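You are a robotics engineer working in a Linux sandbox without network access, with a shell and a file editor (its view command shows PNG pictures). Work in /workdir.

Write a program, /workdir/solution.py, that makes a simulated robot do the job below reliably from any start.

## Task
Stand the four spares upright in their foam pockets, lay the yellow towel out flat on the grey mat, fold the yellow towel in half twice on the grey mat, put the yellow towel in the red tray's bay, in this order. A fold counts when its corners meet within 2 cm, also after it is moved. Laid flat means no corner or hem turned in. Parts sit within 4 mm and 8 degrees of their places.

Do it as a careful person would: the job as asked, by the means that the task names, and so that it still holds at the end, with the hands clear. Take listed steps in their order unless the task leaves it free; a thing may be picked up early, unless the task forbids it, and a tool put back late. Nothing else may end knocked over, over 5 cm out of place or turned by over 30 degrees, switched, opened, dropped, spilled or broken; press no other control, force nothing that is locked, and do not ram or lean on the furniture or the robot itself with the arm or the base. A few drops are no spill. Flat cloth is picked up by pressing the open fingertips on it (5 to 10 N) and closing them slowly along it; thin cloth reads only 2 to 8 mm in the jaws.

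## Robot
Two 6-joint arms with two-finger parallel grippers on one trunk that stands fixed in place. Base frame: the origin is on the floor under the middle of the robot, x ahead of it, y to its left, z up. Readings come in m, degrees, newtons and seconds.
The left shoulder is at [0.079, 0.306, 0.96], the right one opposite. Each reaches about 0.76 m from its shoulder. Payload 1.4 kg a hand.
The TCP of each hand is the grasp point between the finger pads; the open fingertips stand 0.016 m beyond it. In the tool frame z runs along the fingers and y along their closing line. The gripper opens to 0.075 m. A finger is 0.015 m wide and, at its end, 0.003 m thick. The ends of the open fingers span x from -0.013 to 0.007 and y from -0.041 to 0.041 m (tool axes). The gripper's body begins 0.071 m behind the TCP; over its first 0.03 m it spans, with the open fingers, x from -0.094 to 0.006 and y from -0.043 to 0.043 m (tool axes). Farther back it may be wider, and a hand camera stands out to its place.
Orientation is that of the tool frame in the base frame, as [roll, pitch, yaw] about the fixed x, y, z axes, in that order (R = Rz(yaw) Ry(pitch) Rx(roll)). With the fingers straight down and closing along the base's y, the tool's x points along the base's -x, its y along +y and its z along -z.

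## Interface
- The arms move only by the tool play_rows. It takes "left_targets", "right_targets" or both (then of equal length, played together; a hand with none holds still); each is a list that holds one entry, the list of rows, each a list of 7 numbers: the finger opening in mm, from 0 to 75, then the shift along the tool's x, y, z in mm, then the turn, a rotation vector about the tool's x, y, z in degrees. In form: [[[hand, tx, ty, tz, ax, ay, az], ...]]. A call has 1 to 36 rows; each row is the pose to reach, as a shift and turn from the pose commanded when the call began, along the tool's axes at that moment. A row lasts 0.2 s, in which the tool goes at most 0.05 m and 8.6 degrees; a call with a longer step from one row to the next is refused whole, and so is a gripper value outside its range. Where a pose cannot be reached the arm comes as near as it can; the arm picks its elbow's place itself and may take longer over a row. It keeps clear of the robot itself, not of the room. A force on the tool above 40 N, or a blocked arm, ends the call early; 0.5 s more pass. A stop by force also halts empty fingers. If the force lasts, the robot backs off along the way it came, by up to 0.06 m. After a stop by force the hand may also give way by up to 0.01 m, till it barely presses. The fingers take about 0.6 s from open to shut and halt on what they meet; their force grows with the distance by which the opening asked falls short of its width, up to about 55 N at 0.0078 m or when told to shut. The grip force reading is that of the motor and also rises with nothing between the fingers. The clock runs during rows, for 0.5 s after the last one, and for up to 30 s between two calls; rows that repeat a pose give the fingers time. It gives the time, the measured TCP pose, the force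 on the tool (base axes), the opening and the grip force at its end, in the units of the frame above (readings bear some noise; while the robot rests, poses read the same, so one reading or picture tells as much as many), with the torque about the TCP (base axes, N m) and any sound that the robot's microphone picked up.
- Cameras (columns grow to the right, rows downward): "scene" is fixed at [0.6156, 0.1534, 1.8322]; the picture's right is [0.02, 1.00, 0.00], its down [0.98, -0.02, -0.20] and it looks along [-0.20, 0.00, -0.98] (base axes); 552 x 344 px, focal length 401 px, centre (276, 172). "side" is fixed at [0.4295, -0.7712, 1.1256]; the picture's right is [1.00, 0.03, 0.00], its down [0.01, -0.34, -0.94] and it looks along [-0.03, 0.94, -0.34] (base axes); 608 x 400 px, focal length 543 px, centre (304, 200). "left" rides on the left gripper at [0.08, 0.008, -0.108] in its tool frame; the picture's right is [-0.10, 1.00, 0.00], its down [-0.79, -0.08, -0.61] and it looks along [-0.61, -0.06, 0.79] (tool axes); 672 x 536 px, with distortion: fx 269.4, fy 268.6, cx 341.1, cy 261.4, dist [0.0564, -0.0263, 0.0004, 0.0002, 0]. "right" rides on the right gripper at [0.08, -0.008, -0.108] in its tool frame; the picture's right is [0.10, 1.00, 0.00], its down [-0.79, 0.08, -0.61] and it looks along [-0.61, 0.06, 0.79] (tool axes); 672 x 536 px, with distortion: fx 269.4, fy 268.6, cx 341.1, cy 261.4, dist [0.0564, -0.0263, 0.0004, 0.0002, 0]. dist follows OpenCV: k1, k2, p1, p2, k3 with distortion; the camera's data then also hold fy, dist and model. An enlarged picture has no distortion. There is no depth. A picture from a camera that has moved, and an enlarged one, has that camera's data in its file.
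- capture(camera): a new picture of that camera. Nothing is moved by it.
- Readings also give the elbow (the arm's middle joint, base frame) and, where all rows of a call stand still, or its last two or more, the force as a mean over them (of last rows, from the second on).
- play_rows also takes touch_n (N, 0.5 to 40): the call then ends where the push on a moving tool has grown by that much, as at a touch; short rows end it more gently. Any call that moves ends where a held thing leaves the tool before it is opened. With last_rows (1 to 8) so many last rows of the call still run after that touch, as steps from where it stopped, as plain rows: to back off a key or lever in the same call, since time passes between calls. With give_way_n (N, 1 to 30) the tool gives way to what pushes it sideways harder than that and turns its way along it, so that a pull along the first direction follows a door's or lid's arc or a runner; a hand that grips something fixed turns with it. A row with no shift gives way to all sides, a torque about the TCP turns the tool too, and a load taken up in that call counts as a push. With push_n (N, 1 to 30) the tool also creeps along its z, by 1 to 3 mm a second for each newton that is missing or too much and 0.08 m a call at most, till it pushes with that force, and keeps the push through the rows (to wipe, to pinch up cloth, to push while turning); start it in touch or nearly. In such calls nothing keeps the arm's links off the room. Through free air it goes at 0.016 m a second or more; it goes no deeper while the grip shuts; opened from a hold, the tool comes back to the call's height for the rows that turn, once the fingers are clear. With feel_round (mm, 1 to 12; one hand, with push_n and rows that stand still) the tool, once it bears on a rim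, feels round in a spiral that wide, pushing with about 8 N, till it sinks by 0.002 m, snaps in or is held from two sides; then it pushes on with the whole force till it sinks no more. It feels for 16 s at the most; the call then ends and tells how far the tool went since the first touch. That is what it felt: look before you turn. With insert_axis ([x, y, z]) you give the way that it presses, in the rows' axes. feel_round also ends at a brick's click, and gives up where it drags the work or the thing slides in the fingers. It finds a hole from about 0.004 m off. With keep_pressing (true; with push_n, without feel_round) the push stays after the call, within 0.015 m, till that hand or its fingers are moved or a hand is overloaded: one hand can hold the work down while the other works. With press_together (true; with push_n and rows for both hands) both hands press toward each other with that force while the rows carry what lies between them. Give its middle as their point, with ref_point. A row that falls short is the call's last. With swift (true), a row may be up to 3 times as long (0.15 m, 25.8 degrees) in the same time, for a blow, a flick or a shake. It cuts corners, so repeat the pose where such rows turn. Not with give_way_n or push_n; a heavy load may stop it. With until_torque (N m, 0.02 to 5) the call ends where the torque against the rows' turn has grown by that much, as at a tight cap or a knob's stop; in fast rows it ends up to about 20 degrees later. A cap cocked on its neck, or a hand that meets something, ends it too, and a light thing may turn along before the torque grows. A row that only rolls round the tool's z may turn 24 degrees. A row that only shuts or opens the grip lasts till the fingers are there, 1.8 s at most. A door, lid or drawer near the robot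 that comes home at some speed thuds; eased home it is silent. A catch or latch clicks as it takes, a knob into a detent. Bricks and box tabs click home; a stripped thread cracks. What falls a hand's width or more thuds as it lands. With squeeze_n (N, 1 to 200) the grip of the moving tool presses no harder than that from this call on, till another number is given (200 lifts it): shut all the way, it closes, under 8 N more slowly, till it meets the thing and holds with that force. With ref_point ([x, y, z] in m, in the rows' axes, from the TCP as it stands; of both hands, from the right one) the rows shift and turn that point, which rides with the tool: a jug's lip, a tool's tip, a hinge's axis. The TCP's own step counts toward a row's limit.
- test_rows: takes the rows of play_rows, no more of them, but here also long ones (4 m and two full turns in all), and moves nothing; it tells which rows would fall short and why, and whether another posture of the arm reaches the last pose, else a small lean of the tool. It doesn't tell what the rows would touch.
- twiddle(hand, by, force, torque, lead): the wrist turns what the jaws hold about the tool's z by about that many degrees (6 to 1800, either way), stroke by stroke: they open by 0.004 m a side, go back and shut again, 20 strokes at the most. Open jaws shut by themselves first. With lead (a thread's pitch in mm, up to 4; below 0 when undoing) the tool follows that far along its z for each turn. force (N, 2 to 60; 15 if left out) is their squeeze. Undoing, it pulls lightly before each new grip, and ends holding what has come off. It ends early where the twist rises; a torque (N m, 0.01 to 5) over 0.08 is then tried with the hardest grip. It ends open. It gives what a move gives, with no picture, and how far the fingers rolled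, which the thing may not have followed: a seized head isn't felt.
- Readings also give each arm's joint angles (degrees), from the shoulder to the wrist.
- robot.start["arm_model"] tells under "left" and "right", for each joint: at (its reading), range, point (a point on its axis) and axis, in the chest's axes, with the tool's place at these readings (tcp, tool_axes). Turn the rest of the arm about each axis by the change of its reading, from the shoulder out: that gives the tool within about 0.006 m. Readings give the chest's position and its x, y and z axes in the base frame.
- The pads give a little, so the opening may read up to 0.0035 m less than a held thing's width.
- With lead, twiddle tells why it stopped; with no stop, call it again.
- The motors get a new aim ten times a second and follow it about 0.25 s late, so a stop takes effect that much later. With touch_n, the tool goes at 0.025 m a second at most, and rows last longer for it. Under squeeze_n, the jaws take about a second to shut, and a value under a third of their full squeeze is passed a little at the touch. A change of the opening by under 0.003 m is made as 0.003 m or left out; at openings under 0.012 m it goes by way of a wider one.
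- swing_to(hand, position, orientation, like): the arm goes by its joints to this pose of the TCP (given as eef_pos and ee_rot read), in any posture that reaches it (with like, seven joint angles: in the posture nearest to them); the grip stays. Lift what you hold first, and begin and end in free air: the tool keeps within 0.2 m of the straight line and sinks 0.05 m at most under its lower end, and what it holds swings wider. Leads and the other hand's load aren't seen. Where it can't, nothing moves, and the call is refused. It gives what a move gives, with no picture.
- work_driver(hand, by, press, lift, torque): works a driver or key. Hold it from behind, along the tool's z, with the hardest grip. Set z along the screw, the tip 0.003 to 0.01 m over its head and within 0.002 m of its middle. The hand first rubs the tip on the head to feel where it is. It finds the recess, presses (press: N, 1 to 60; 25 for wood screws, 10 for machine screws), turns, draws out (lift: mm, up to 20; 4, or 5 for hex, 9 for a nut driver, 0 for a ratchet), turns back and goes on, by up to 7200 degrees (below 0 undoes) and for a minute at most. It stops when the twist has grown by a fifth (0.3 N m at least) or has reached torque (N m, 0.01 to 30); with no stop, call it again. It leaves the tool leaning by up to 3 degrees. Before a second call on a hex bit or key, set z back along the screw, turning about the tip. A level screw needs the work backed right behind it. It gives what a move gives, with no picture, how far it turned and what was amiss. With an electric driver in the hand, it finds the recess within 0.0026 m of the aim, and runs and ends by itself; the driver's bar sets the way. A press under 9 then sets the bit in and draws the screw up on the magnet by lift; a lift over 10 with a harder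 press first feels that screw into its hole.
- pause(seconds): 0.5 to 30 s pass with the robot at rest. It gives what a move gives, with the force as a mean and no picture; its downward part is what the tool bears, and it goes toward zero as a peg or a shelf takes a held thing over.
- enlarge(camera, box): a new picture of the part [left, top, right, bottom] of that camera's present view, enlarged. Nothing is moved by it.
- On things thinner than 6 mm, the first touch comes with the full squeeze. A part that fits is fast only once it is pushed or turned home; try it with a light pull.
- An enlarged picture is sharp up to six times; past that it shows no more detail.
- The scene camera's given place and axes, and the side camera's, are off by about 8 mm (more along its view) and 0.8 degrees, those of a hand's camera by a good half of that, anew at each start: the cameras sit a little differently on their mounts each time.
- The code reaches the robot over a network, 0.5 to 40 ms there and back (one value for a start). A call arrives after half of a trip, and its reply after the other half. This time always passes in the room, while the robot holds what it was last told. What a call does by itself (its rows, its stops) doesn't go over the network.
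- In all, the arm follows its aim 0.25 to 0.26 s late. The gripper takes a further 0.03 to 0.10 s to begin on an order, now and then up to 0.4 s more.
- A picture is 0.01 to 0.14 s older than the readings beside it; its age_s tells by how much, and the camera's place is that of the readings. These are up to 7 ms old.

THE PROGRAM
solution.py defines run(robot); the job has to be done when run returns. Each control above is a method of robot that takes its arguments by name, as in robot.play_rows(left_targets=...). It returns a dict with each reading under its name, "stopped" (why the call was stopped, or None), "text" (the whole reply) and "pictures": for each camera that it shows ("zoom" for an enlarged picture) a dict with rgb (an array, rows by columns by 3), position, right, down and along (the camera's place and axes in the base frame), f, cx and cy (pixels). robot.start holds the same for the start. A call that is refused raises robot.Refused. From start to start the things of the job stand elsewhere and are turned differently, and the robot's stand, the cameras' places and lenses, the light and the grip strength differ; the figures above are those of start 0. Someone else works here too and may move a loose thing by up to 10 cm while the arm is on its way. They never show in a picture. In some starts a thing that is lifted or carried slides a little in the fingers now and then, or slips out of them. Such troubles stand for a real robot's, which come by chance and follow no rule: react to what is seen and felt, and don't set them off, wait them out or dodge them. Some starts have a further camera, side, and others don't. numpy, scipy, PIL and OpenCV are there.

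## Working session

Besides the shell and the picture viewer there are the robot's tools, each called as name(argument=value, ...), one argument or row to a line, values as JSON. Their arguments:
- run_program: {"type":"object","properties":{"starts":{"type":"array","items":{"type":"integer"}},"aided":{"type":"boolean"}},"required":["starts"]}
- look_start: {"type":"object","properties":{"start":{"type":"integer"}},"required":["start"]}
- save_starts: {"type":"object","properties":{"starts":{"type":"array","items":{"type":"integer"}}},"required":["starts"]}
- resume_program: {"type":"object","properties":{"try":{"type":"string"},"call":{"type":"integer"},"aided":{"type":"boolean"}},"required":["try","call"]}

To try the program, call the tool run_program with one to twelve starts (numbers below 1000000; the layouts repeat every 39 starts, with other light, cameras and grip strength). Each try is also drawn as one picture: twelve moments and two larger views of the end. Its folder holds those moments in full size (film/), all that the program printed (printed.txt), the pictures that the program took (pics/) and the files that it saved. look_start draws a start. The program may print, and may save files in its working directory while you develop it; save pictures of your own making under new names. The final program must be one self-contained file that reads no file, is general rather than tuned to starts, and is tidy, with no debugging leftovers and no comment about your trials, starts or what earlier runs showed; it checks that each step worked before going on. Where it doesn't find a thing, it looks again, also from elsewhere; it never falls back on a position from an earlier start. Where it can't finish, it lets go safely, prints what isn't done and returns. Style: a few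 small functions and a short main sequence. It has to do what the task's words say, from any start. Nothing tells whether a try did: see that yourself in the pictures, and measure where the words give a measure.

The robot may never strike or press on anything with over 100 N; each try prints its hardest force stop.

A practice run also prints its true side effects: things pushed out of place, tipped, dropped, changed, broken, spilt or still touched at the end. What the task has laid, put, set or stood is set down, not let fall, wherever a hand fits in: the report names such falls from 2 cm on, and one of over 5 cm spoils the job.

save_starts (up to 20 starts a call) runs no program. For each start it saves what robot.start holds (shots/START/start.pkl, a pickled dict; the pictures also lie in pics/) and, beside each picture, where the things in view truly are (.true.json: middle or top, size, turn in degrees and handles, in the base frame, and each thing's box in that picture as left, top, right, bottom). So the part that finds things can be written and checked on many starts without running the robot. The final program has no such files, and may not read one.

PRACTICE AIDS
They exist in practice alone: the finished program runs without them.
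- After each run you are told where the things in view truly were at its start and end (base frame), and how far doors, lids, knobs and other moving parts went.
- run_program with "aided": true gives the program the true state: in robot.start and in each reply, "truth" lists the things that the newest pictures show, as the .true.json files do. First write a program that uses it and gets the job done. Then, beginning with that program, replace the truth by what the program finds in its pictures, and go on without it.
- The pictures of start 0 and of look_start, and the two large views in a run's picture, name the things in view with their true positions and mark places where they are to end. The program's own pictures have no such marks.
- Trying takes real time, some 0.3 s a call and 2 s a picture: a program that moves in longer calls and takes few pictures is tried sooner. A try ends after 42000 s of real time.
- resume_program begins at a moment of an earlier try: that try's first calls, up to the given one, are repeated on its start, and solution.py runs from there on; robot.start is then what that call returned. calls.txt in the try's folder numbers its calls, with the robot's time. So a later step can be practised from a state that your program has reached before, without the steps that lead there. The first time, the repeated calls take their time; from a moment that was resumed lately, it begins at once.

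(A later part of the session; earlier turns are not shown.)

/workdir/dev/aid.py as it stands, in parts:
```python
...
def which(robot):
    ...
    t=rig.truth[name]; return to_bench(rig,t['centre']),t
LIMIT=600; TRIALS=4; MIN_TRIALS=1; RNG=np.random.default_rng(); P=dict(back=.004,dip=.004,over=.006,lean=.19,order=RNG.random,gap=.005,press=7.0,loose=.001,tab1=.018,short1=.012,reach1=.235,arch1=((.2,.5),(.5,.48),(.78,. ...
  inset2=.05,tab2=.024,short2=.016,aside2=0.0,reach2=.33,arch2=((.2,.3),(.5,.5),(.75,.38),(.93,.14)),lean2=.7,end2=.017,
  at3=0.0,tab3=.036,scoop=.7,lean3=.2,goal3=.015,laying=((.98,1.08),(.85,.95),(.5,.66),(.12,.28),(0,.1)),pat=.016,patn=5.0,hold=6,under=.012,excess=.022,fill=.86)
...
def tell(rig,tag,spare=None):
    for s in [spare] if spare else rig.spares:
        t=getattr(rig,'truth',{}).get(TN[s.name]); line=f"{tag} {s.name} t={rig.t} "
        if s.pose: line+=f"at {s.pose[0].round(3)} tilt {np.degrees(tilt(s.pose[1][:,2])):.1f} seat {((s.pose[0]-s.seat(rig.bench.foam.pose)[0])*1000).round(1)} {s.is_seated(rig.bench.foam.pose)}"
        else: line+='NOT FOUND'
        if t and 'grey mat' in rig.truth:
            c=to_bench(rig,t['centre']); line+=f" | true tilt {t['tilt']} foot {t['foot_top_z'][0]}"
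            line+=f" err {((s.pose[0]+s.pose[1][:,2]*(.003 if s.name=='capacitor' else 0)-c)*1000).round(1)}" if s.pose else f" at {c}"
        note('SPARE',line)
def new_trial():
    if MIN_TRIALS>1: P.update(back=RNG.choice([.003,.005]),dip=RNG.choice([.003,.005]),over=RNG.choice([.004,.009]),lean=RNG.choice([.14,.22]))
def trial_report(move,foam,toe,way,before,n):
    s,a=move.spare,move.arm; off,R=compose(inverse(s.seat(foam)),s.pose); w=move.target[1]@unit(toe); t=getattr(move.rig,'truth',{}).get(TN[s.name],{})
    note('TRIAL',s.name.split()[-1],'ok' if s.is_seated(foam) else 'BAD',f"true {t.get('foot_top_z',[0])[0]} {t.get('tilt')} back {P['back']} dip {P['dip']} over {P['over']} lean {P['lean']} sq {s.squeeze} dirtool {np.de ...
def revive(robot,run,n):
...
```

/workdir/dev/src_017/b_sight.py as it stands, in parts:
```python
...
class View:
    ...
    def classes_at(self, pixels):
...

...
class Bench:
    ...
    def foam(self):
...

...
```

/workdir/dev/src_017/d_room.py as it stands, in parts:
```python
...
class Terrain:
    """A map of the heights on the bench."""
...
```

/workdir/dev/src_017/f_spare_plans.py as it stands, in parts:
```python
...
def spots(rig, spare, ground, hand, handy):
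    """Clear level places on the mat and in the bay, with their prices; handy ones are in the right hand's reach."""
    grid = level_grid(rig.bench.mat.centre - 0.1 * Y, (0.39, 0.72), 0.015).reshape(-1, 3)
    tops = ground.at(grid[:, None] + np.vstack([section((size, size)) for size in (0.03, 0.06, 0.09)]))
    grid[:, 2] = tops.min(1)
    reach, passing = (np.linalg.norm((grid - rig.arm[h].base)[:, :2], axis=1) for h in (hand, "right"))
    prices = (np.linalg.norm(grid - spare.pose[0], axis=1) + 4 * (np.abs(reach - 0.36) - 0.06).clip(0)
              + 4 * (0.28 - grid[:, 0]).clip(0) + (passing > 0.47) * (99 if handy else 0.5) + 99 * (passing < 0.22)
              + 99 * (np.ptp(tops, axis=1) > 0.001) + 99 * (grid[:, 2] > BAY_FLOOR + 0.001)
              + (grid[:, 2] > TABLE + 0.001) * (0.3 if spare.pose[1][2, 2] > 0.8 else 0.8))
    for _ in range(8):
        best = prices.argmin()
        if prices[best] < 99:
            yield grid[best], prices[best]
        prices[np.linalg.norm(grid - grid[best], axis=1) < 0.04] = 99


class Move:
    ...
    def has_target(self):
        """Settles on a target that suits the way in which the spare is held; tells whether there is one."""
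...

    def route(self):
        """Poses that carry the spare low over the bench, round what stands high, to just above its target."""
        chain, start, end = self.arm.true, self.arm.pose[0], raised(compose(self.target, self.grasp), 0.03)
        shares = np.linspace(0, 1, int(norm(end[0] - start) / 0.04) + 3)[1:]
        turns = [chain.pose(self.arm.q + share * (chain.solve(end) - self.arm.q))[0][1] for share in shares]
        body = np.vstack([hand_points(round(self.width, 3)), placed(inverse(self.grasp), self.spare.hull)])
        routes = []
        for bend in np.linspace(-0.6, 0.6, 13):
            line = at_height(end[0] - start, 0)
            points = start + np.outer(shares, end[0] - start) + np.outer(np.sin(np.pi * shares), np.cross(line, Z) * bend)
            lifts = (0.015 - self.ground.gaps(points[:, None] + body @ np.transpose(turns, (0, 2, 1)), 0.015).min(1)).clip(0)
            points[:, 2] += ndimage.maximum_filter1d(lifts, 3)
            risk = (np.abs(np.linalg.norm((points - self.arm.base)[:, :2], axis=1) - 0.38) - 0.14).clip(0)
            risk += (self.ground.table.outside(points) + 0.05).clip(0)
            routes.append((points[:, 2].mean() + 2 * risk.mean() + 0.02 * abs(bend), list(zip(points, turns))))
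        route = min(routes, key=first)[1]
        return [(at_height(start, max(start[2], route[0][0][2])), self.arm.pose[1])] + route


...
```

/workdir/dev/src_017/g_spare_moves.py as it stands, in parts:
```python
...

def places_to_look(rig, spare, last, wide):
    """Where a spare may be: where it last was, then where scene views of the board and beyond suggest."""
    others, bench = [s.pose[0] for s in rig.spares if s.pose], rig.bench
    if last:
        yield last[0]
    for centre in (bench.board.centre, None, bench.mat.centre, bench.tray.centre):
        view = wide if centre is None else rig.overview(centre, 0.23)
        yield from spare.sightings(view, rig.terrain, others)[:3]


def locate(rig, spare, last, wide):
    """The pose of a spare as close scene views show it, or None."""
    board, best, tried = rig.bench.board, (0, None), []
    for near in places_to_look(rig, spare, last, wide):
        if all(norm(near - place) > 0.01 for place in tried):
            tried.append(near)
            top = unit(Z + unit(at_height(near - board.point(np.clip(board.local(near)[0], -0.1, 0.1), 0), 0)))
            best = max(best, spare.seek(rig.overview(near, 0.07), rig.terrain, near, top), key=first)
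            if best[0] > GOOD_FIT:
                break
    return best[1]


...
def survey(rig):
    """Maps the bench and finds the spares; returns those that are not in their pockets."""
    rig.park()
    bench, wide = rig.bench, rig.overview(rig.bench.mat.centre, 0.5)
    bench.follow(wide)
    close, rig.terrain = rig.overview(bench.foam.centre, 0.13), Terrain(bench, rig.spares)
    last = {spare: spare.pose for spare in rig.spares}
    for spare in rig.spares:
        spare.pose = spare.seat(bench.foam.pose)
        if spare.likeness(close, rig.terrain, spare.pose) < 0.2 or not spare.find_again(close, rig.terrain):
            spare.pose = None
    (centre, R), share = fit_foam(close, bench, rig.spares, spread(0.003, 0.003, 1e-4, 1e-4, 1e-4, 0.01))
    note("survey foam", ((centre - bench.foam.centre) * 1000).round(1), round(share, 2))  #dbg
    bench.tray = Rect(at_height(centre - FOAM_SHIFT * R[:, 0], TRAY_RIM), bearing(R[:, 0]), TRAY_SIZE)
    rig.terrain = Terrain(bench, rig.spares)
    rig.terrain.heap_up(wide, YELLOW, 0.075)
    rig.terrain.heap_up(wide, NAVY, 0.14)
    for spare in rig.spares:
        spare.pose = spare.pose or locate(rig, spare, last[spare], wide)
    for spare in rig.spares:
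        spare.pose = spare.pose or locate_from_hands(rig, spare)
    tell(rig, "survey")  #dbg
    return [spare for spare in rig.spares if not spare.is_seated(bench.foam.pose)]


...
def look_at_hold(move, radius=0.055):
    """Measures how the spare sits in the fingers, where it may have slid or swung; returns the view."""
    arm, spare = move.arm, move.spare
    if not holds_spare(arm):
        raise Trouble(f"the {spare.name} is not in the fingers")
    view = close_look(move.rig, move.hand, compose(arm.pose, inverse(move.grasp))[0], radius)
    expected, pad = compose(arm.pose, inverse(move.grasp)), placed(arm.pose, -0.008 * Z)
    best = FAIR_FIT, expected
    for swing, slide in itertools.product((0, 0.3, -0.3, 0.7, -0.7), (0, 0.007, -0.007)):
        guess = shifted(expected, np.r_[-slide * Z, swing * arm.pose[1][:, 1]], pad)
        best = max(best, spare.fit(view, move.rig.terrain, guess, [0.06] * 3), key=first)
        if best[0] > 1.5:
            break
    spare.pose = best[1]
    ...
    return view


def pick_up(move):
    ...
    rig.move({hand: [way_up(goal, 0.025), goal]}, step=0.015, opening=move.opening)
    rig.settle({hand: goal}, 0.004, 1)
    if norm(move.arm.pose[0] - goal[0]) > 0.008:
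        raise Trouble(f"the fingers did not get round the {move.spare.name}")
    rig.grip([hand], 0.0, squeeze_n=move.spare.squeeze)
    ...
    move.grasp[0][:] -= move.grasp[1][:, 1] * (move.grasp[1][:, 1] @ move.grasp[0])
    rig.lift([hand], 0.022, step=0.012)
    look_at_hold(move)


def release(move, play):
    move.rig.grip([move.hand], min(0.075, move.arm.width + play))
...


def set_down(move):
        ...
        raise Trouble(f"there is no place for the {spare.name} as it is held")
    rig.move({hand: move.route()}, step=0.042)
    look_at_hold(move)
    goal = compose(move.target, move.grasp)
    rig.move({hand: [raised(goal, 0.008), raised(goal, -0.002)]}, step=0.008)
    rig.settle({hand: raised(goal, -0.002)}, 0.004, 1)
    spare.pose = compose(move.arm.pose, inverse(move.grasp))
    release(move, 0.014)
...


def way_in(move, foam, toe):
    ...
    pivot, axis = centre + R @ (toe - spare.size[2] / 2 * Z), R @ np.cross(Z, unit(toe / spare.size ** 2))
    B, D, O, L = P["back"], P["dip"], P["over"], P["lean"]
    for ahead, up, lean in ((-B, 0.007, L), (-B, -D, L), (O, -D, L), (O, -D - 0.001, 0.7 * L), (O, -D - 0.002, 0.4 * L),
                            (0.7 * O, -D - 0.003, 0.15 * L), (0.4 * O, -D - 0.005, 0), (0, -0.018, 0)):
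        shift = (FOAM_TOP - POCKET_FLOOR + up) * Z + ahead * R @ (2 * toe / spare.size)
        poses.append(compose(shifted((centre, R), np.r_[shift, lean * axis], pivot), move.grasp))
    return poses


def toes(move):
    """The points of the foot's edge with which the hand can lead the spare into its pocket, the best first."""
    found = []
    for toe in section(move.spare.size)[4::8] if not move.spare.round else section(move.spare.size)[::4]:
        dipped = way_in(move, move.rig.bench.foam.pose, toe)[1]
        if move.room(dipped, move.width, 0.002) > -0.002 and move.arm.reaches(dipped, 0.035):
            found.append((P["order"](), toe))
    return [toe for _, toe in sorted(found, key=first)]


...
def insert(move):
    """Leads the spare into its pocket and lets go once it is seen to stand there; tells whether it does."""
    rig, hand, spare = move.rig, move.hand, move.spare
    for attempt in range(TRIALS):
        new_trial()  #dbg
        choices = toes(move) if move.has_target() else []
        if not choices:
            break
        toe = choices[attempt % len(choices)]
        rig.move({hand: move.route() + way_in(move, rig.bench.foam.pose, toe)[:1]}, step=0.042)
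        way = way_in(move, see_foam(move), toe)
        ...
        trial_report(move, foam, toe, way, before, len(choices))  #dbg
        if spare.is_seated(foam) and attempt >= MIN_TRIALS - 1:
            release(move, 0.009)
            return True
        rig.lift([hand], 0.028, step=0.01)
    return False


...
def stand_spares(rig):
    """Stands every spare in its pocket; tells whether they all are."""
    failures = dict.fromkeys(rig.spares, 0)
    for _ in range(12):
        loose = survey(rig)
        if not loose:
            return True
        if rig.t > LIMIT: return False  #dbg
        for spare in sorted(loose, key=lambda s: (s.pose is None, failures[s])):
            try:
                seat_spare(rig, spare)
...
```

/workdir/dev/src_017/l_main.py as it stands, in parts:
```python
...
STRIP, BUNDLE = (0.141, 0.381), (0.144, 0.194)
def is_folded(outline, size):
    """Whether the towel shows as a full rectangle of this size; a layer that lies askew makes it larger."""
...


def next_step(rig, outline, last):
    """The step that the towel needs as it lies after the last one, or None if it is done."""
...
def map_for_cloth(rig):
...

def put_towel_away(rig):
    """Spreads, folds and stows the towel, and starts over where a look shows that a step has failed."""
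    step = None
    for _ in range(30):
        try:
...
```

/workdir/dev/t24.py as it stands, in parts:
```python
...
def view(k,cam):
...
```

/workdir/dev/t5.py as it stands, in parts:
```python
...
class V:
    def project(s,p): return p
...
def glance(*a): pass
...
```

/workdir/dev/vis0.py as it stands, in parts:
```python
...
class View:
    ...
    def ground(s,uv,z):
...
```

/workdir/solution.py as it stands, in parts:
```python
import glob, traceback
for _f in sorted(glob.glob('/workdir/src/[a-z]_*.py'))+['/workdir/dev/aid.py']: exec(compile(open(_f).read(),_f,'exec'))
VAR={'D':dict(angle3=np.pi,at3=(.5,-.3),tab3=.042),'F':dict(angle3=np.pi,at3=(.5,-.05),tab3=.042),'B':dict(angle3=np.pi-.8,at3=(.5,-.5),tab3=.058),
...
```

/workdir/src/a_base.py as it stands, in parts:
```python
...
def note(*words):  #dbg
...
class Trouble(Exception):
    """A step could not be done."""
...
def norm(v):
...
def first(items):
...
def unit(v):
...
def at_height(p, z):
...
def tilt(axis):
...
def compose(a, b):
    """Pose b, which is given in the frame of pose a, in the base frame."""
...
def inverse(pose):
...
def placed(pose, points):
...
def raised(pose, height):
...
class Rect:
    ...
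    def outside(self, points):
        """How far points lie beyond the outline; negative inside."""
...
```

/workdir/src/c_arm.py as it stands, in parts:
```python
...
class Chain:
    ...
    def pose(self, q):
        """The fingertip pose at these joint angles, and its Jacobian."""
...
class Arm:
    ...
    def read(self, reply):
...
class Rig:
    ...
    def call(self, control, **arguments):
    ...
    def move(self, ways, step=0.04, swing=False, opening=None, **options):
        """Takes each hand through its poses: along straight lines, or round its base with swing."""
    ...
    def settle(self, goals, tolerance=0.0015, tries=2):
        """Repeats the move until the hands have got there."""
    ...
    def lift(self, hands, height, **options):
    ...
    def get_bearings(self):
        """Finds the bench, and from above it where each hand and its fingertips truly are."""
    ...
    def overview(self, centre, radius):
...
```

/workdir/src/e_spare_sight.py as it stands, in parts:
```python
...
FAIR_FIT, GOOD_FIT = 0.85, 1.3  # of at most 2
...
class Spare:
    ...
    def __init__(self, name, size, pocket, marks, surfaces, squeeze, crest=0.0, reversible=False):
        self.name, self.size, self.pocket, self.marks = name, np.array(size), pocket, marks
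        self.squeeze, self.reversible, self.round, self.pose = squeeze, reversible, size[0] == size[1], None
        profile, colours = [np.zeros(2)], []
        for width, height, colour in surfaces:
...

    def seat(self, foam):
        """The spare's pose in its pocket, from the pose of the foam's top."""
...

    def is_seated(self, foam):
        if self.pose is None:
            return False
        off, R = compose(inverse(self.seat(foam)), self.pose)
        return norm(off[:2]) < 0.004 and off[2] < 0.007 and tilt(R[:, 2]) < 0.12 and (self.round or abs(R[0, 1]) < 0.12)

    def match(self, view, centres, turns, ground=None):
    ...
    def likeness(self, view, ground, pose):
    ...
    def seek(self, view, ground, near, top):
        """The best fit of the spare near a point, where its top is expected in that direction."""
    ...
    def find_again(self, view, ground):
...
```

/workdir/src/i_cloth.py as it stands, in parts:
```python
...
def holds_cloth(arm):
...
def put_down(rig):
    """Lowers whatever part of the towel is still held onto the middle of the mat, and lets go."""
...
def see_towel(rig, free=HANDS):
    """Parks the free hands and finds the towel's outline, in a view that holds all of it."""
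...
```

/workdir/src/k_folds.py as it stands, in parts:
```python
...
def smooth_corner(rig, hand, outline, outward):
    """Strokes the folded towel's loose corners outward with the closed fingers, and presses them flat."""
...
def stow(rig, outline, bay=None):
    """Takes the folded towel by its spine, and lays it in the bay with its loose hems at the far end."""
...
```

```bash
cd /workdir && python3 - <<'E'
def edit(f,*pairs):
    s=open(f).read()
    for a,b in pairs:
        assert s.count(a)==1,(f,a,s.count(a)); s=s.replace(a,b)
    open(f,'w').write(s)
edit('src/e_spare_sight.py',
("self.squeeze, self.reversible, self.round, self.pose = squeeze, reversible, size[0] == size[1], None\n",
 "self.squeeze, self.reversible, self.round = squeeze, reversible, size[0] == size[1]\n        self.pose, self.seated = None, False\n"),
("""    def is_seated(self, foam):
        if self.pose is None:
            return False
        off, R = compose(inverse(self.seat(foam)), self.pose)
        return norm(off[:2]) < 0.004 and off[2] < 0.007 and tilt(R[:, 2]) < 0.12 and (self.round or abs(R[0, 1]) < 0.12)
""","""    def is_sunk(self, foam):
        off = placed(inverse(self.seat(foam)), self.pose[0])
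        return norm(off[:2]) < 0.008 and off[2] < 0.006

    def shows_at(self, view, pose):
        \"\"\"Whether the view has the spare's colour where its upper half would be in this pose.\"\"\"
        points = placed(pose, self.middles[self.middles[..., 2] > 0])
        return np.mean(view.classes_at(view.project(points)) == self.marks[0]) > 0.2
"""))
edit('src/g_spare_moves.py',
("""    board, best, tried = rig.bench.board, (0, None), []
""","""    board, best, tried = rig.bench.board, (0, None), []
    others = [other.pose[0] for other in rig.spares if other.pose]
"""),
("""            best = max(best, spare.seek(rig.overview(near, 0.07), rig.terrain, near, top), key=first)
            if best[0] > GOOD_FIT:
""","""            score, pose = spare.seek(rig.overview(near, 0.07), rig.terrain, near, top)
            if pose and score > best[0] and all(norm(pose[0] - other) > 0.022 for other in others):
                best = score, pose
            if best[0] > GOOD_FIT:
"""),
("""    close, rig.terrain = rig.overview(bench.foam.centre, 0.13), Terrain(bench, rig.spares)
    last = {spare: spare.pose for spare in rig.spares}
    for spare in rig.spares:
        spare.pose = spare.seat(bench.foam.pose)
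        if spare.likeness(close, rig.terrain, spare.pose) < 0.2 or not spare.find_again(close, rig.terrain):
            spare.pose = None
""","""    close, last = rig.overview(bench.foam.centre, 0.13), {spare: spare.pose for spare in rig.spares}
    for spare in rig.spares:
        spare.seated = spare.seated and spare.shows_at(close, spare.seat(bench.foam.pose))
        spare.pose = spare.seat(bench.foam.pose) if spare.seated else None
"""),
("    return [spare for spare in rig.spares if not spare.is_seated(bench.foam.pose)]","    return [spare for spare in rig.spares if not spare.seated]"),
("itertools.product((0, 0.3, -0.3, 0.7, -0.7), (0, 0.007, -0.007))","itertools.product((0, 0.3, -0.3, 0.7, -0.7), (0, 0.007, -0.007, 0.015))"),
("""    rig.settle({hand: goal}, 0.004, 1)
    if norm(move.arm.pose[0] - goal[0]) > 0.008:
""","""    rig.settle({hand: goal}, 0.006, 1)
    if (move.arm.pose[0] - goal[0])[2] > 0.009:
"""),
("""    rig.lift([hand], 0.022, step=0.012)
    look_at_hold(move)
""","""    rig.lift([hand], 0.022, step=0.012)
    look_at_hold(move)
    if placed(inverse(move.grasp), move.spare.hull)[:, 2].min() > -0.007:
        raise Trouble(f"the {move.spare.name} has slid to the fingertips")
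"""),
("    rig.move({hand: move.route()}, step=0.042)\n","    rig.move({hand: move.route()}, step=0.033)\n"),
("""    rig.settle({hand: raised(goal, -0.002)}, 0.004, 1)
""","""    if (move.arm.pose[0] - goal[0])[2] > 0.002:
        rig.move({hand: raised(goal, -0.004)})
"""),
("""    B, D, O, L = P["back"], P["dip"], P["over"], P["lean"]
    for ahead, up, lean in ((-B, 0.007, L), (-B, -D, L), (O, -D, L), (O, -D - 0.001, 0.7 * L), (O, -D - 0.002, 0.4 * L),
                            (0.7 * O, -D - 0.003, 0.15 * L), (0.4 * O, -D - 0.005, 0), (0, -0.018, 0)):
        shift = (FOAM_TOP - POCKET_FLOOR + up) * Z + ahead * R @ (2 * toe / spare.size)
""","""    for ahead, up, lean in WAY_IN:
        shift = (FOAM_TOP - POCKET_FLOOR + up) * Z + ahead * R @ (2 * toe / spare.size)
"""),
("def places_to_look(","""# The toe's way into a pocket: how far it is ahead of its place and above the foam, and the spare's lean.
WAY_IN = ((-0.004, 0.007, 0.17), (-0.004, -0.0055, 0.17), (0.007, -0.0055, 0.17), (0.007, -0.0065, 0.12),
          (0.007, -0.0075, 0.07), (0.005, -0.0085, 0.025), (0.003, -0.0105, 0), (0, -0.018, 0))


def places_to_look("""),
("""    \"\"\"The points of the foot's edge with which the hand can lead the spare into its pocket, the best first.\"\"\"
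    found = []
""","""    \"\"\"The points of the foot's edge with which the hand can lead the spare in, the farthest from the arm first.\"\"\"
    found, inward = [], unit(at_height(move.arm.base - move.target[0], 0))
"""),
("""found.append((P["order"](), toe))""","""found.append((inward @ move.target[1] @ unit(toe), toe))"""),
("""    \"\"\"Leads the spare into its pocket and lets go once it is seen to stand there; tells whether it does.\"\"\"
    rig, hand, spare = move.rig, move.hand, move.spare
    for attempt in range(TRIALS):
        new_trial()  #dbg
        choices = toes(move) if move.has_target() else []
""","""    \"\"\"Leads the spare into its pocket and lets go once it is felt and seen to stand there; tells whether it does.\"\"\"
    rig, hand, spare = move.rig, move.hand, move.spare
    for attempt in range(4):
        choices = toes(move)[:3] if move.has_target() else []
"""),
("[:1]}, step=0.042)","[:1]}, step=0.033)"),
("""        if spare.is_seated(foam) and attempt >= MIN_TRIALS - 1:
            release(move, 0.009)
            return True
""","""        if (move.arm.pose[0] - way[-1][0])[2] < 0.0095 and spare.is_sunk(foam):
            release(move, 0.009)
            spare.seated = True
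            return True
"""),
("""    for _ in range(12):
        loose = survey(rig)
        if not loose:
            return True
        if rig.t > LIMIT: return False  #dbg
        for spare in sorted(loose, key=lambda s: (s.pose is None, failures[s])):
""","""
    def order(spare):
        in_the_way = spare.pose and spare.pose[0][1] < rig.bench.mat.centre[1] + 0.1
        return spare.pose is None, failures[spare] // 2, not in_the_way

    for _ in range(16):
        loose = survey(rig)
        if not loose or min(failures[spare] for spare in loose) > 4:
            return not loose
        if rig.t > LIMIT: return False  #dbg
        for spare in sorted(loose, key=order):
"""))
edit('src/f_spare_plans.py',
("""+ 4 * (0.28 - grid[:, 0]).clip(0) + (passing > 0.47) * (99 if handy else 0.5) + 99 * (passing < 0.22)
""","""+ 4 * (0.28 - grid[:, 0]).clip(0) + 5 * (ground.table.outside(grid) + 0.08).clip(0)
              + (passing > 0.47) * (99 if handy else 0.5) + 99 * (passing < 0.22)
"""),
("""            points = start + np.outer(shares, end[0] - start) + np.outer(np.sin(np.pi * shares), np.cross(line, Z) * bend)
            lifts = (0.015 - self.ground.gaps(points[:, None] + body @ np.transpose(turns, (0, 2, 1)), 0.015).min(1)).clip(0)
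            points[:, 2] += ndimage.maximum_filter1d(lifts, 3)
            risk = (np.abs(np.linalg.norm((points - self.arm.base)[:, :2], axis=1) - 0.38) - 0.14).clip(0)
            risk += (self.ground.table.outside(points) + 0.05).clip(0)
            routes.append((points[:, 2].mean() + 2 * risk.mean() + 0.02 * abs(bend), list(zip(points, turns))))
""","""            points = start + np.outer(shares, line) + np.outer(np.sin(np.pi * shares), np.cross(line, Z) * bend)
            gaps = self.ground.gaps(points[:, None] + body @ np.transpose(turns, (0, 2, 1)), 0.015).min(1)
            points[:, 2] += ndimage.maximum_filter1d(0.013 - gaps, 3)
            points[-1, 2] = max(points[-1, 2], end[0][2])
            risk = 2 * (np.abs(np.linalg.norm((points - self.arm.base)[:, :2], axis=1) - 0.38) - 0.14).clip(0)
            risk += 12 * (self.ground.table.outside(points) + 0.1).clip(0) ** 2
            routes.append(((points[:, 2] + risk).mean() + 0.02 * abs(bend), list(zip(points, turns))))
"""),
("""        chain, start, end = self.arm.true, self.arm.pose[0], raised(compose(self.target, self.grasp), 0.03)
        shares = np.linspace(0, 1, int(norm(end[0] - start) / 0.04) + 3)[1:]
""","""        chain, start, end = self.arm.true, self.arm.pose[0], compose(self.target, self.grasp)
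        end = raised(end, 0.028 if self.aim == "pocket" else 0.015)
        shares = np.linspace(0, 1, int(norm(end[0] - start) / 0.03) + 3)[1:]
"""),
('"""Poses that carry the spare low over the bench, round what stands high, to just above its target."""',
 '"""Poses that carry the spare low, round what stands high and clear of the table\'s edge, to above its target."""'))
s=open('dev/aid.py').read()
s=s.replace("{s.is_seated(rig.bench.foam.pose)}","{s.seated}").replace("'ok' if s.is_seated(foam)","'ok' if s.is_sunk(foam)").replace("back {P['back']} dip {P['dip']} over {P['over']} lean {P['lean']} ","")
s=s.replace("back=.004,dip=.004,over=.006,lean=.19,order=RNG.random,","")
a=s.index("def new_trial"); b=s.index("def trial_report"); s=s[:a]+s[b:]
open('dev/aid.py','w').write(s)
E
cat dev/t21.py; cat solution.py | head -60
```

```text
exec(open('/workdir/dev/fake.py').read())
def note(*a):
    if a[0]=='plan': LAST[0]=' '.join(str(x) for x in a[2:])
LAST=['']
def setup(k,rng=None):
    rig=fake_rig(k); B=rig.bench; rig.terrain=Terrain(B,rig.spares); pic=rig.robot.start['pictures']['scene']; b=Bench(pic)
    v=View(pic,(b.eye[0]+B.mat.centre-b.mat.centre,b.eye[1])).classify(b.grey); rig.terrain.heap_up(v,YELLOW,.075); rig.terrain.heap_up(v,NAVY,.14)
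    for s in rig.spares:
        t=rig.T.get(TN[s.name])
        if not t: continue
        c=np.array(t['centre']); away=unit(at_height(c-B.board.point(np.clip(B.board.local(c)[0],-.1,.1),0),0))
        R=turn(np.cross(Z,away)*np.radians(t['tilt']))@turn(Z*np.radians(t['yaw']+90)); s.pose=(c-R[:,2]*(.003 if s.name=='capacitor' else 0),R)
    return rig
def chain(rig,s):
    out=[]
    for i in range(4):
        t0=time.time()
        try: m=plan_move(rig,s)
        except Trouble as e: out.append(f'FAIL {time.time()-t0:.1f}s'); return out
        a=m.arm; p=raised(compose(s.pose,m.grasp),.022); a.q=a.true.solve(p); a.pose=a.true.pose(a.q)[0]; r=m.route()
        miss=max(norm(a.nearest(g)[0]-g[0]) for g in r); top=max(g[0][2] for g in r)-compose(m.target,m.grasp)[0][2]
        out.append(f'{LAST[0]} {time.time()-t0:.1f}s up {top:.3f} miss {miss:.3f}'); s.pose=m.target
        if m.aim=='pocket': break
    return out
if __name__=='__main__':
  for k in map(int,sys.argv[1:]):
    rig=setup(k); print('==',k,rig.bench.mat.centre[:2])
    for s in rig.spares:
        if s.pose: h=f"{s.name[:5]} {s.pose[0][:2].round(2)} T{np.degrees(tilt(s.pose[1][:,2])):.0f}"; print(h,'\n      '.join(chain(rig,s)))
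import glob, traceback
for _f in sorted(glob.glob('/workdir/src/[a-z]_*.py'))+['/workdir/dev/aid.py']: exec(compile(open(_f).read(),_f,'exec'))
VAR={'D':dict(angle3=np.pi,at3=(.5,-.3),tab3=.042),'F':dict(angle3=np.pi,at3=(.5,-.05),tab3=.042),'B':dict(angle3=np.pi-.8,at3=(.5,-.5),tab3=.058),
     'E':dict(angle3=np.pi/2,at3=(.15,-.5),tab3=.042),'A':dict(angle3=-.8,at3=(-.5,.5),tab3=.045)}
def towel_test(rig,order):
    global LIMIT
    LIMIT=520; P['until']='stow'
    o=put_towel_away(rig)
    if o in (True,False) or not is_folded(o,BUNDLE): return
    for i,v in enumerate(order):
        P.update(VAR[v]); note('VARIANT',v,rig.t); last=i==len(order)-1; b=o.box()
        P['spin3']=(-np.pi/2 if v in 'DFB' else 0) if last else 0
        try: stow(rig,o,None if last else Rect(at_height(work_centre(rig)+[-.06,-.07,0],TABLE),0,BAY_SIZE))
        except Trouble as e:
            note('TROUBLE',e)
            if holds_cloth(rig.arm['right']): return
        o=see_towel(rig)
        if not is_folded(o,BUNDLE) and o.area>0.34*np.prod(TOWEL_SIZE): return
def run(robot):
    global LIMIT,TRIALS,MIN_TRIALS
    k=which(robot); rig=Rig(robot)
    try:
        rig.get_bearings()
        T={6:'DFBD',9:'FDED',16:'BDFB',19:'DBEF',2:'FBD',7:'DF'}
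        if k in T:
            survey(rig); towel_test(rig,T[k])
        else:
            LIMIT,TRIALS,MIN_TRIALS=430,6,4
            if k in (1,10):
                for s in rig.spares: s.squeeze=200
            stand_spares(rig)
    except Exception: note('END',traceback.format_exc())
    note('END',rig.t)
```

```bash
cd /workdir && sed -i 's/placed(inverse(move.grasp), move.spare.hull)\[:, 2\].min() > -0.007/placed(inverse(move.grasp), move.spare.hull[:-1])[:, 2].min() > -0.006/' src/g_spare_moves.py && python3 dev/t21.py 4 9 13 14 0 2>&1 | cut -c1-170
```

```text
== 4 [0.49  0.135]
crimp [0.32 0.37] T0 left stand price 0.00 tries 1 pick tilt 0 place tilt 0 open 0.020 [0.325 0.08  0.751] 0.9s up 0.059 miss 0.000
      right pocket price 0.16 tries 1 pick tilt 0 place tilt 0 open 0.020 [ 0.33  -0.223  0.757] 0.1s up 0.037 miss 0.000
flux  [0.27 0.46] T17 left stand price 0.36 tries 1 pick tilt 17 place tilt 0 open 0.020 [0.325  0.08   0.7517] 2.3s up 0.072 miss 0.000
      right pocket price 0.05 tries 1 pick tilt 0 place tilt 0 open 0.020 [ 0.33   -0.165   0.7577] 0.3s up 0.037 miss 0.000
solde [0.53 0.34] T25 left stand price 0.61 tries 1 pick tilt 25 place tilt 0 open 0.020 [0.325 0.08  0.752] 2.3s up 0.043 miss 0.000
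      right pocket price 0.05 tries 1 pick tilt 0 place tilt 0 open 0.020 [ 0.33  -0.111  0.758] 0.3s up 0.046 miss 0.000
capac [0.33 0.48] T0 left stand price 0.00 tries 1 pick tilt 0 place tilt 0 open 0.020 [0.325 0.08  0.76 ] 2.4s up 0.044 miss 0.000
      right pocket price 0.05 tries 1 pick tilt 0 place tilt 0 open 0.020 [ 0.33  -0.277  0.766] 0.3s up 0.047 miss 0.000
== 9 [0.39  0.135]
crimp [0.49 0.37] T0 left stand price 0.00 tries 1 pick tilt 0 place tilt 0 open 0.020 [0.375 0.035 0.751] 0.7s up 0.031 miss 0.000
      right pocket price 0.03 tries 1 pick tilt 0 place tilt 0 open 0.020 [ 0.23  -0.223  0.757] 0.1s up 0.037 miss 0.000
flux  [0.34 0.46] T0 left stand price 0.00 tries 1 pick tilt 0 place tilt 0 open 0.020 [0.375  0.035  0.7517] 2.5s up 0.078 miss 0.000
      right pocket price 0.03 tries 1 pick tilt 0 place tilt 0 open 0.020 [ 0.23   -0.165   0.7577] 0.3s up 0.037 miss 0.000
solde [0.25 0.47] T0 left stand price 0.03 tries 1 pick tilt 0 place tilt 0 open 0.020 [0.285 0.02  0.752] 2.7s up 0.078 miss 0.000
      right pocket price 0.00 tries 1 pick tilt 0 place tilt 0 open 0.020 [ 0.23  -0.111  0.758] 0.3s up 0.046 miss 0.000
capac [0.37 0.39] T0 left stand price 0.00 tries 1 pick tilt 0 place tilt 0 open 0.020 [0.375 0.035 0.76 ] 2.7s up 0.031 miss 0.000
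      right pocket price 0.03 tries 1 pick tilt 0 place tilt 0 open 0.020 [ 0.23  -0.277  0.766] 0.3s up 0.037 miss 0.000
== 13 [0.54  0.085]
crimp [0.6  0.29] T18 left stand price 0.67 tries 1 pick tilt 8 place tilt 23 open 0.020 [0.375 0.045 0.751] 0.9s up 0.068 miss 0.000
      right pocket price 0.16 tries 1 pick tilt 11 place tilt 11 open 0.020 [ 0.38  -0.273  0.757] 0.1s up 0.037 miss 0.000
flux  [0.35 0.32] T0 left stand price 0.00 tries 1 pick tilt 0 place tilt 0 open 0.020 [0.375  0.045  0.7517] 1.2s up 0.049 miss 0.000
      right pocket price 0.08 tries 1 pick tilt 0 place tilt 0 open 0.020 [ 0.38   -0.215   0.7577] 0.3s up 0.037 miss 0.000
solde [0.36 0.38] T0 left stand price 0.00 tries 1 pick tilt 0 place tilt 0 open 0.020 [0.375 0.045 0.752] 2.8s up 0.049 miss 0.000
      right pocket price 0.08 tries 1 pick tilt 0 place tilt 0 open 0.020 [ 0.38  -0.161  0.758] 0.3s up 0.046 miss 0.000
capac [0.48 0.47] T90 left lay price 0.27 tries 1 pick tilt 0 place tilt 0 open 0.020 [0.375 0.    0.75 ] 1.1s up 0.044 miss 0.000
      left stand price 0.78 tries 3 pick tilt 45 place tilt 45 open 0.020 [0.375 0.03  0.76 ] 0.2s up 0.015 miss 0.000
      right pocket price 0.02 tries 1 pick tilt 0 place tilt 0 open 0.020 [ 0.38  -0.327  0.766] 0.3s up 0.045 miss 0.000
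== 14 [0.39  0.235]
crimp [0.3  0.59] T16 left stand price 0.12 tries 1 pick tilt 5 place tilt 11 open 0.020 [0.3   0.075 0.751] 0.3s up 0.084 miss 0.000
      right pocket price 0.09 tries 1 pick tilt 0 place tilt 0 open 0.020 [ 0.23  -0.123  0.757] 0.1s up 0.028 miss 0.000
flux  [0.23 0.56] T0 left stand price 0.00 tries 1 pick tilt 0 place tilt 0 open 0.020 [0.285  0.075  0.7517] 2.7s up 0.078 miss 0.000
      right pocket price 0.00 tries 1 pick tilt 0 place tilt 0 open 0.020 [ 0.23   -0.065   0.7577] 0.3s up 0.028 miss 0.000
solde [0.34 0.46] T0 left stand price 0.00 tries 1 pick tilt 0 place tilt 0 open 0.020 [0.33  0.075 0.752] 2.6s up 0.031 miss 0.000
      right pocket price 0.04 tries 1 pick tilt 0 place tilt 0 open 0.020 [ 0.23  -0.011  0.758] 0.3s up 0.062 miss 0.000
capac [0.46 0.48] T0 left stand price 0.00 tries 1 pick tilt 0 place tilt 0 open 0.020 [0.33  0.075 0.76 ] 2.7s up 0.031 miss 0.000
      right pocket price 0.04 tries 1 pick tilt 0 place tilt 0 open 0.020 [ 0.23  -0.177  0.766] 0.3s up 0.062 miss 0.000
== 0 [0.54  0.185]
crimp [0.46 0.55] T16 left stand price 0.33 tries 1 pick tilt 9 place tilt 11 open 0.020 [0.375 0.04  0.751] 0.3s up 0.078 miss 0.000
      right pocket price 0.05 tries 1 pick tilt 0 place tilt 0 open 0.020 [ 0.38  -0.173  0.757] 0.1s up 0.037 miss 0.000
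flux  [0.62 0.39] T16 left stand price 0.76 tries 1 pick tilt 16 place tilt 23 open 0.020 [0.375  0.04   0.7517] 2.5s up 0.031 miss 0.000
      right pocket price 0.05 tries 1 pick tilt 0 place tilt 0 open 0.020 [ 0.38   -0.115   0.7577] 0.3s up 0.037 miss 0.000
solde [0.34 0.43] T0 left stand price 0.00 tries 1 pick tilt 0 place tilt 0 open 0.020 [0.375 0.04  0.752] 2.7s up 0.031 miss 0.000
      right pocket price 0.05 tries 1 pick tilt 0 place tilt 0 open 0.020 [ 0.38  -0.061  0.758] 0.2s up 0.046 miss 0.000
capac [0.38 0.52] T0 left stand price 0.00 tries 1 pick tilt 0 place tilt 0 open 0.020 [0.375 0.04  0.76 ] 2.4s up 0.049 miss 0.000
      right pocket price 0.05 tries 1 pick tilt 0 place tilt 0 open 0.020 [ 0.38  -0.227  0.766] 0.3s up 0.045 miss 0.000
```

```bash
cd /workdir && python3 - <<'E'
s=open('src/l_main.py').read()
old=s[s.index("    step = None\n    for _ in range(30):"):]
new='''    steps = [None]
    for _ in range(30):
        try:
            outline = see_towel(rig)
            map_for_cloth(rig)
            step = next_step(rig, outline, steps[-1])
            if step is None:
                return True
            if rig.t > LIMIT or step.__name__ == P.get("until"): return outline  #dbg
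            steps.append(spread_towel if steps[-3:] == [step] * 3 else step)
            note("STEP", steps[-1].__name__, rig.t)  #dbg
            steps[-1](rig, outline)
        except Trouble as trouble:
            print("Trying again:", trouble)
            note("TROUBLE", rig.t, trouble)  #dbg
            put_down(rig)
    return False
'''
open('src/l_main.py','w').write(s.replace(old,new))
E
cat dev/head.py > solution.py; cat >> solution.py <<'E'
def towel_test(rig):
    global LIMIT
    LIMIT=300; P['until']='stow'
    o=put_towel_away(rig)
    if o in (True,False) or not is_folded(o,BUNDLE): return
    note('STEP smooth',rig.t); smooth_corner(rig,'left',o,unit(X+Y)); o=see_towel(rig); is_folded(o,BUNDLE)
    for i in range(2):
        note('STEP stow',rig.t)
        try: stow(rig,o); break
        except Trouble as e:
            note('TROUBLE',e)
            if holds_cloth(rig.arm['right']): return
            o=see_towel(rig)
    o=see_towel(rig); is_folded(o,BUNDLE); note('STOW outside',rig.bench.bay.outside(o.points).max())
    note('STEP smooth',rig.t); smooth_corner(rig,'right',o,unit(X-Y)); o=see_towel(rig); is_folded(o,BUNDLE)
    rig.call('pause',seconds=3); glance(rig,'rest')
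def run(robot):
    global LIMIT
    k=which(robot); rig=Rig(robot)
    try:
        rig.get_bearings()
        if k in (4,13,14):
            LIMIT=290; note('SPARES',stand_spares(rig))
        else:
            survey(rig); towel_test(rig)
    except Exception: note('END',traceback.format_exc())
    note('END',rig.t)
E
python3 -c "exec(open('solution.py').read())" && python3 dev/t5.py 0 9 2>&1 | tail -5 | cut -c1-150; rm -rf dev/src_018; cp -r src dev/src_018
```

```text
STOW w 0.003 {'at3': 0.0, 'tab3': 0.036, 'lean3': 0.2, 'goal3': 0.015}
   end tilt [array([0., 0.]), array([11.,  0.])]
TOWEL 0 278.2 box [190. 140.] at [  17. -330.] yaw 1.1 area 0.261
   end tilt [array([0., 0.]), array([0., 0.])]
time 287.8
```

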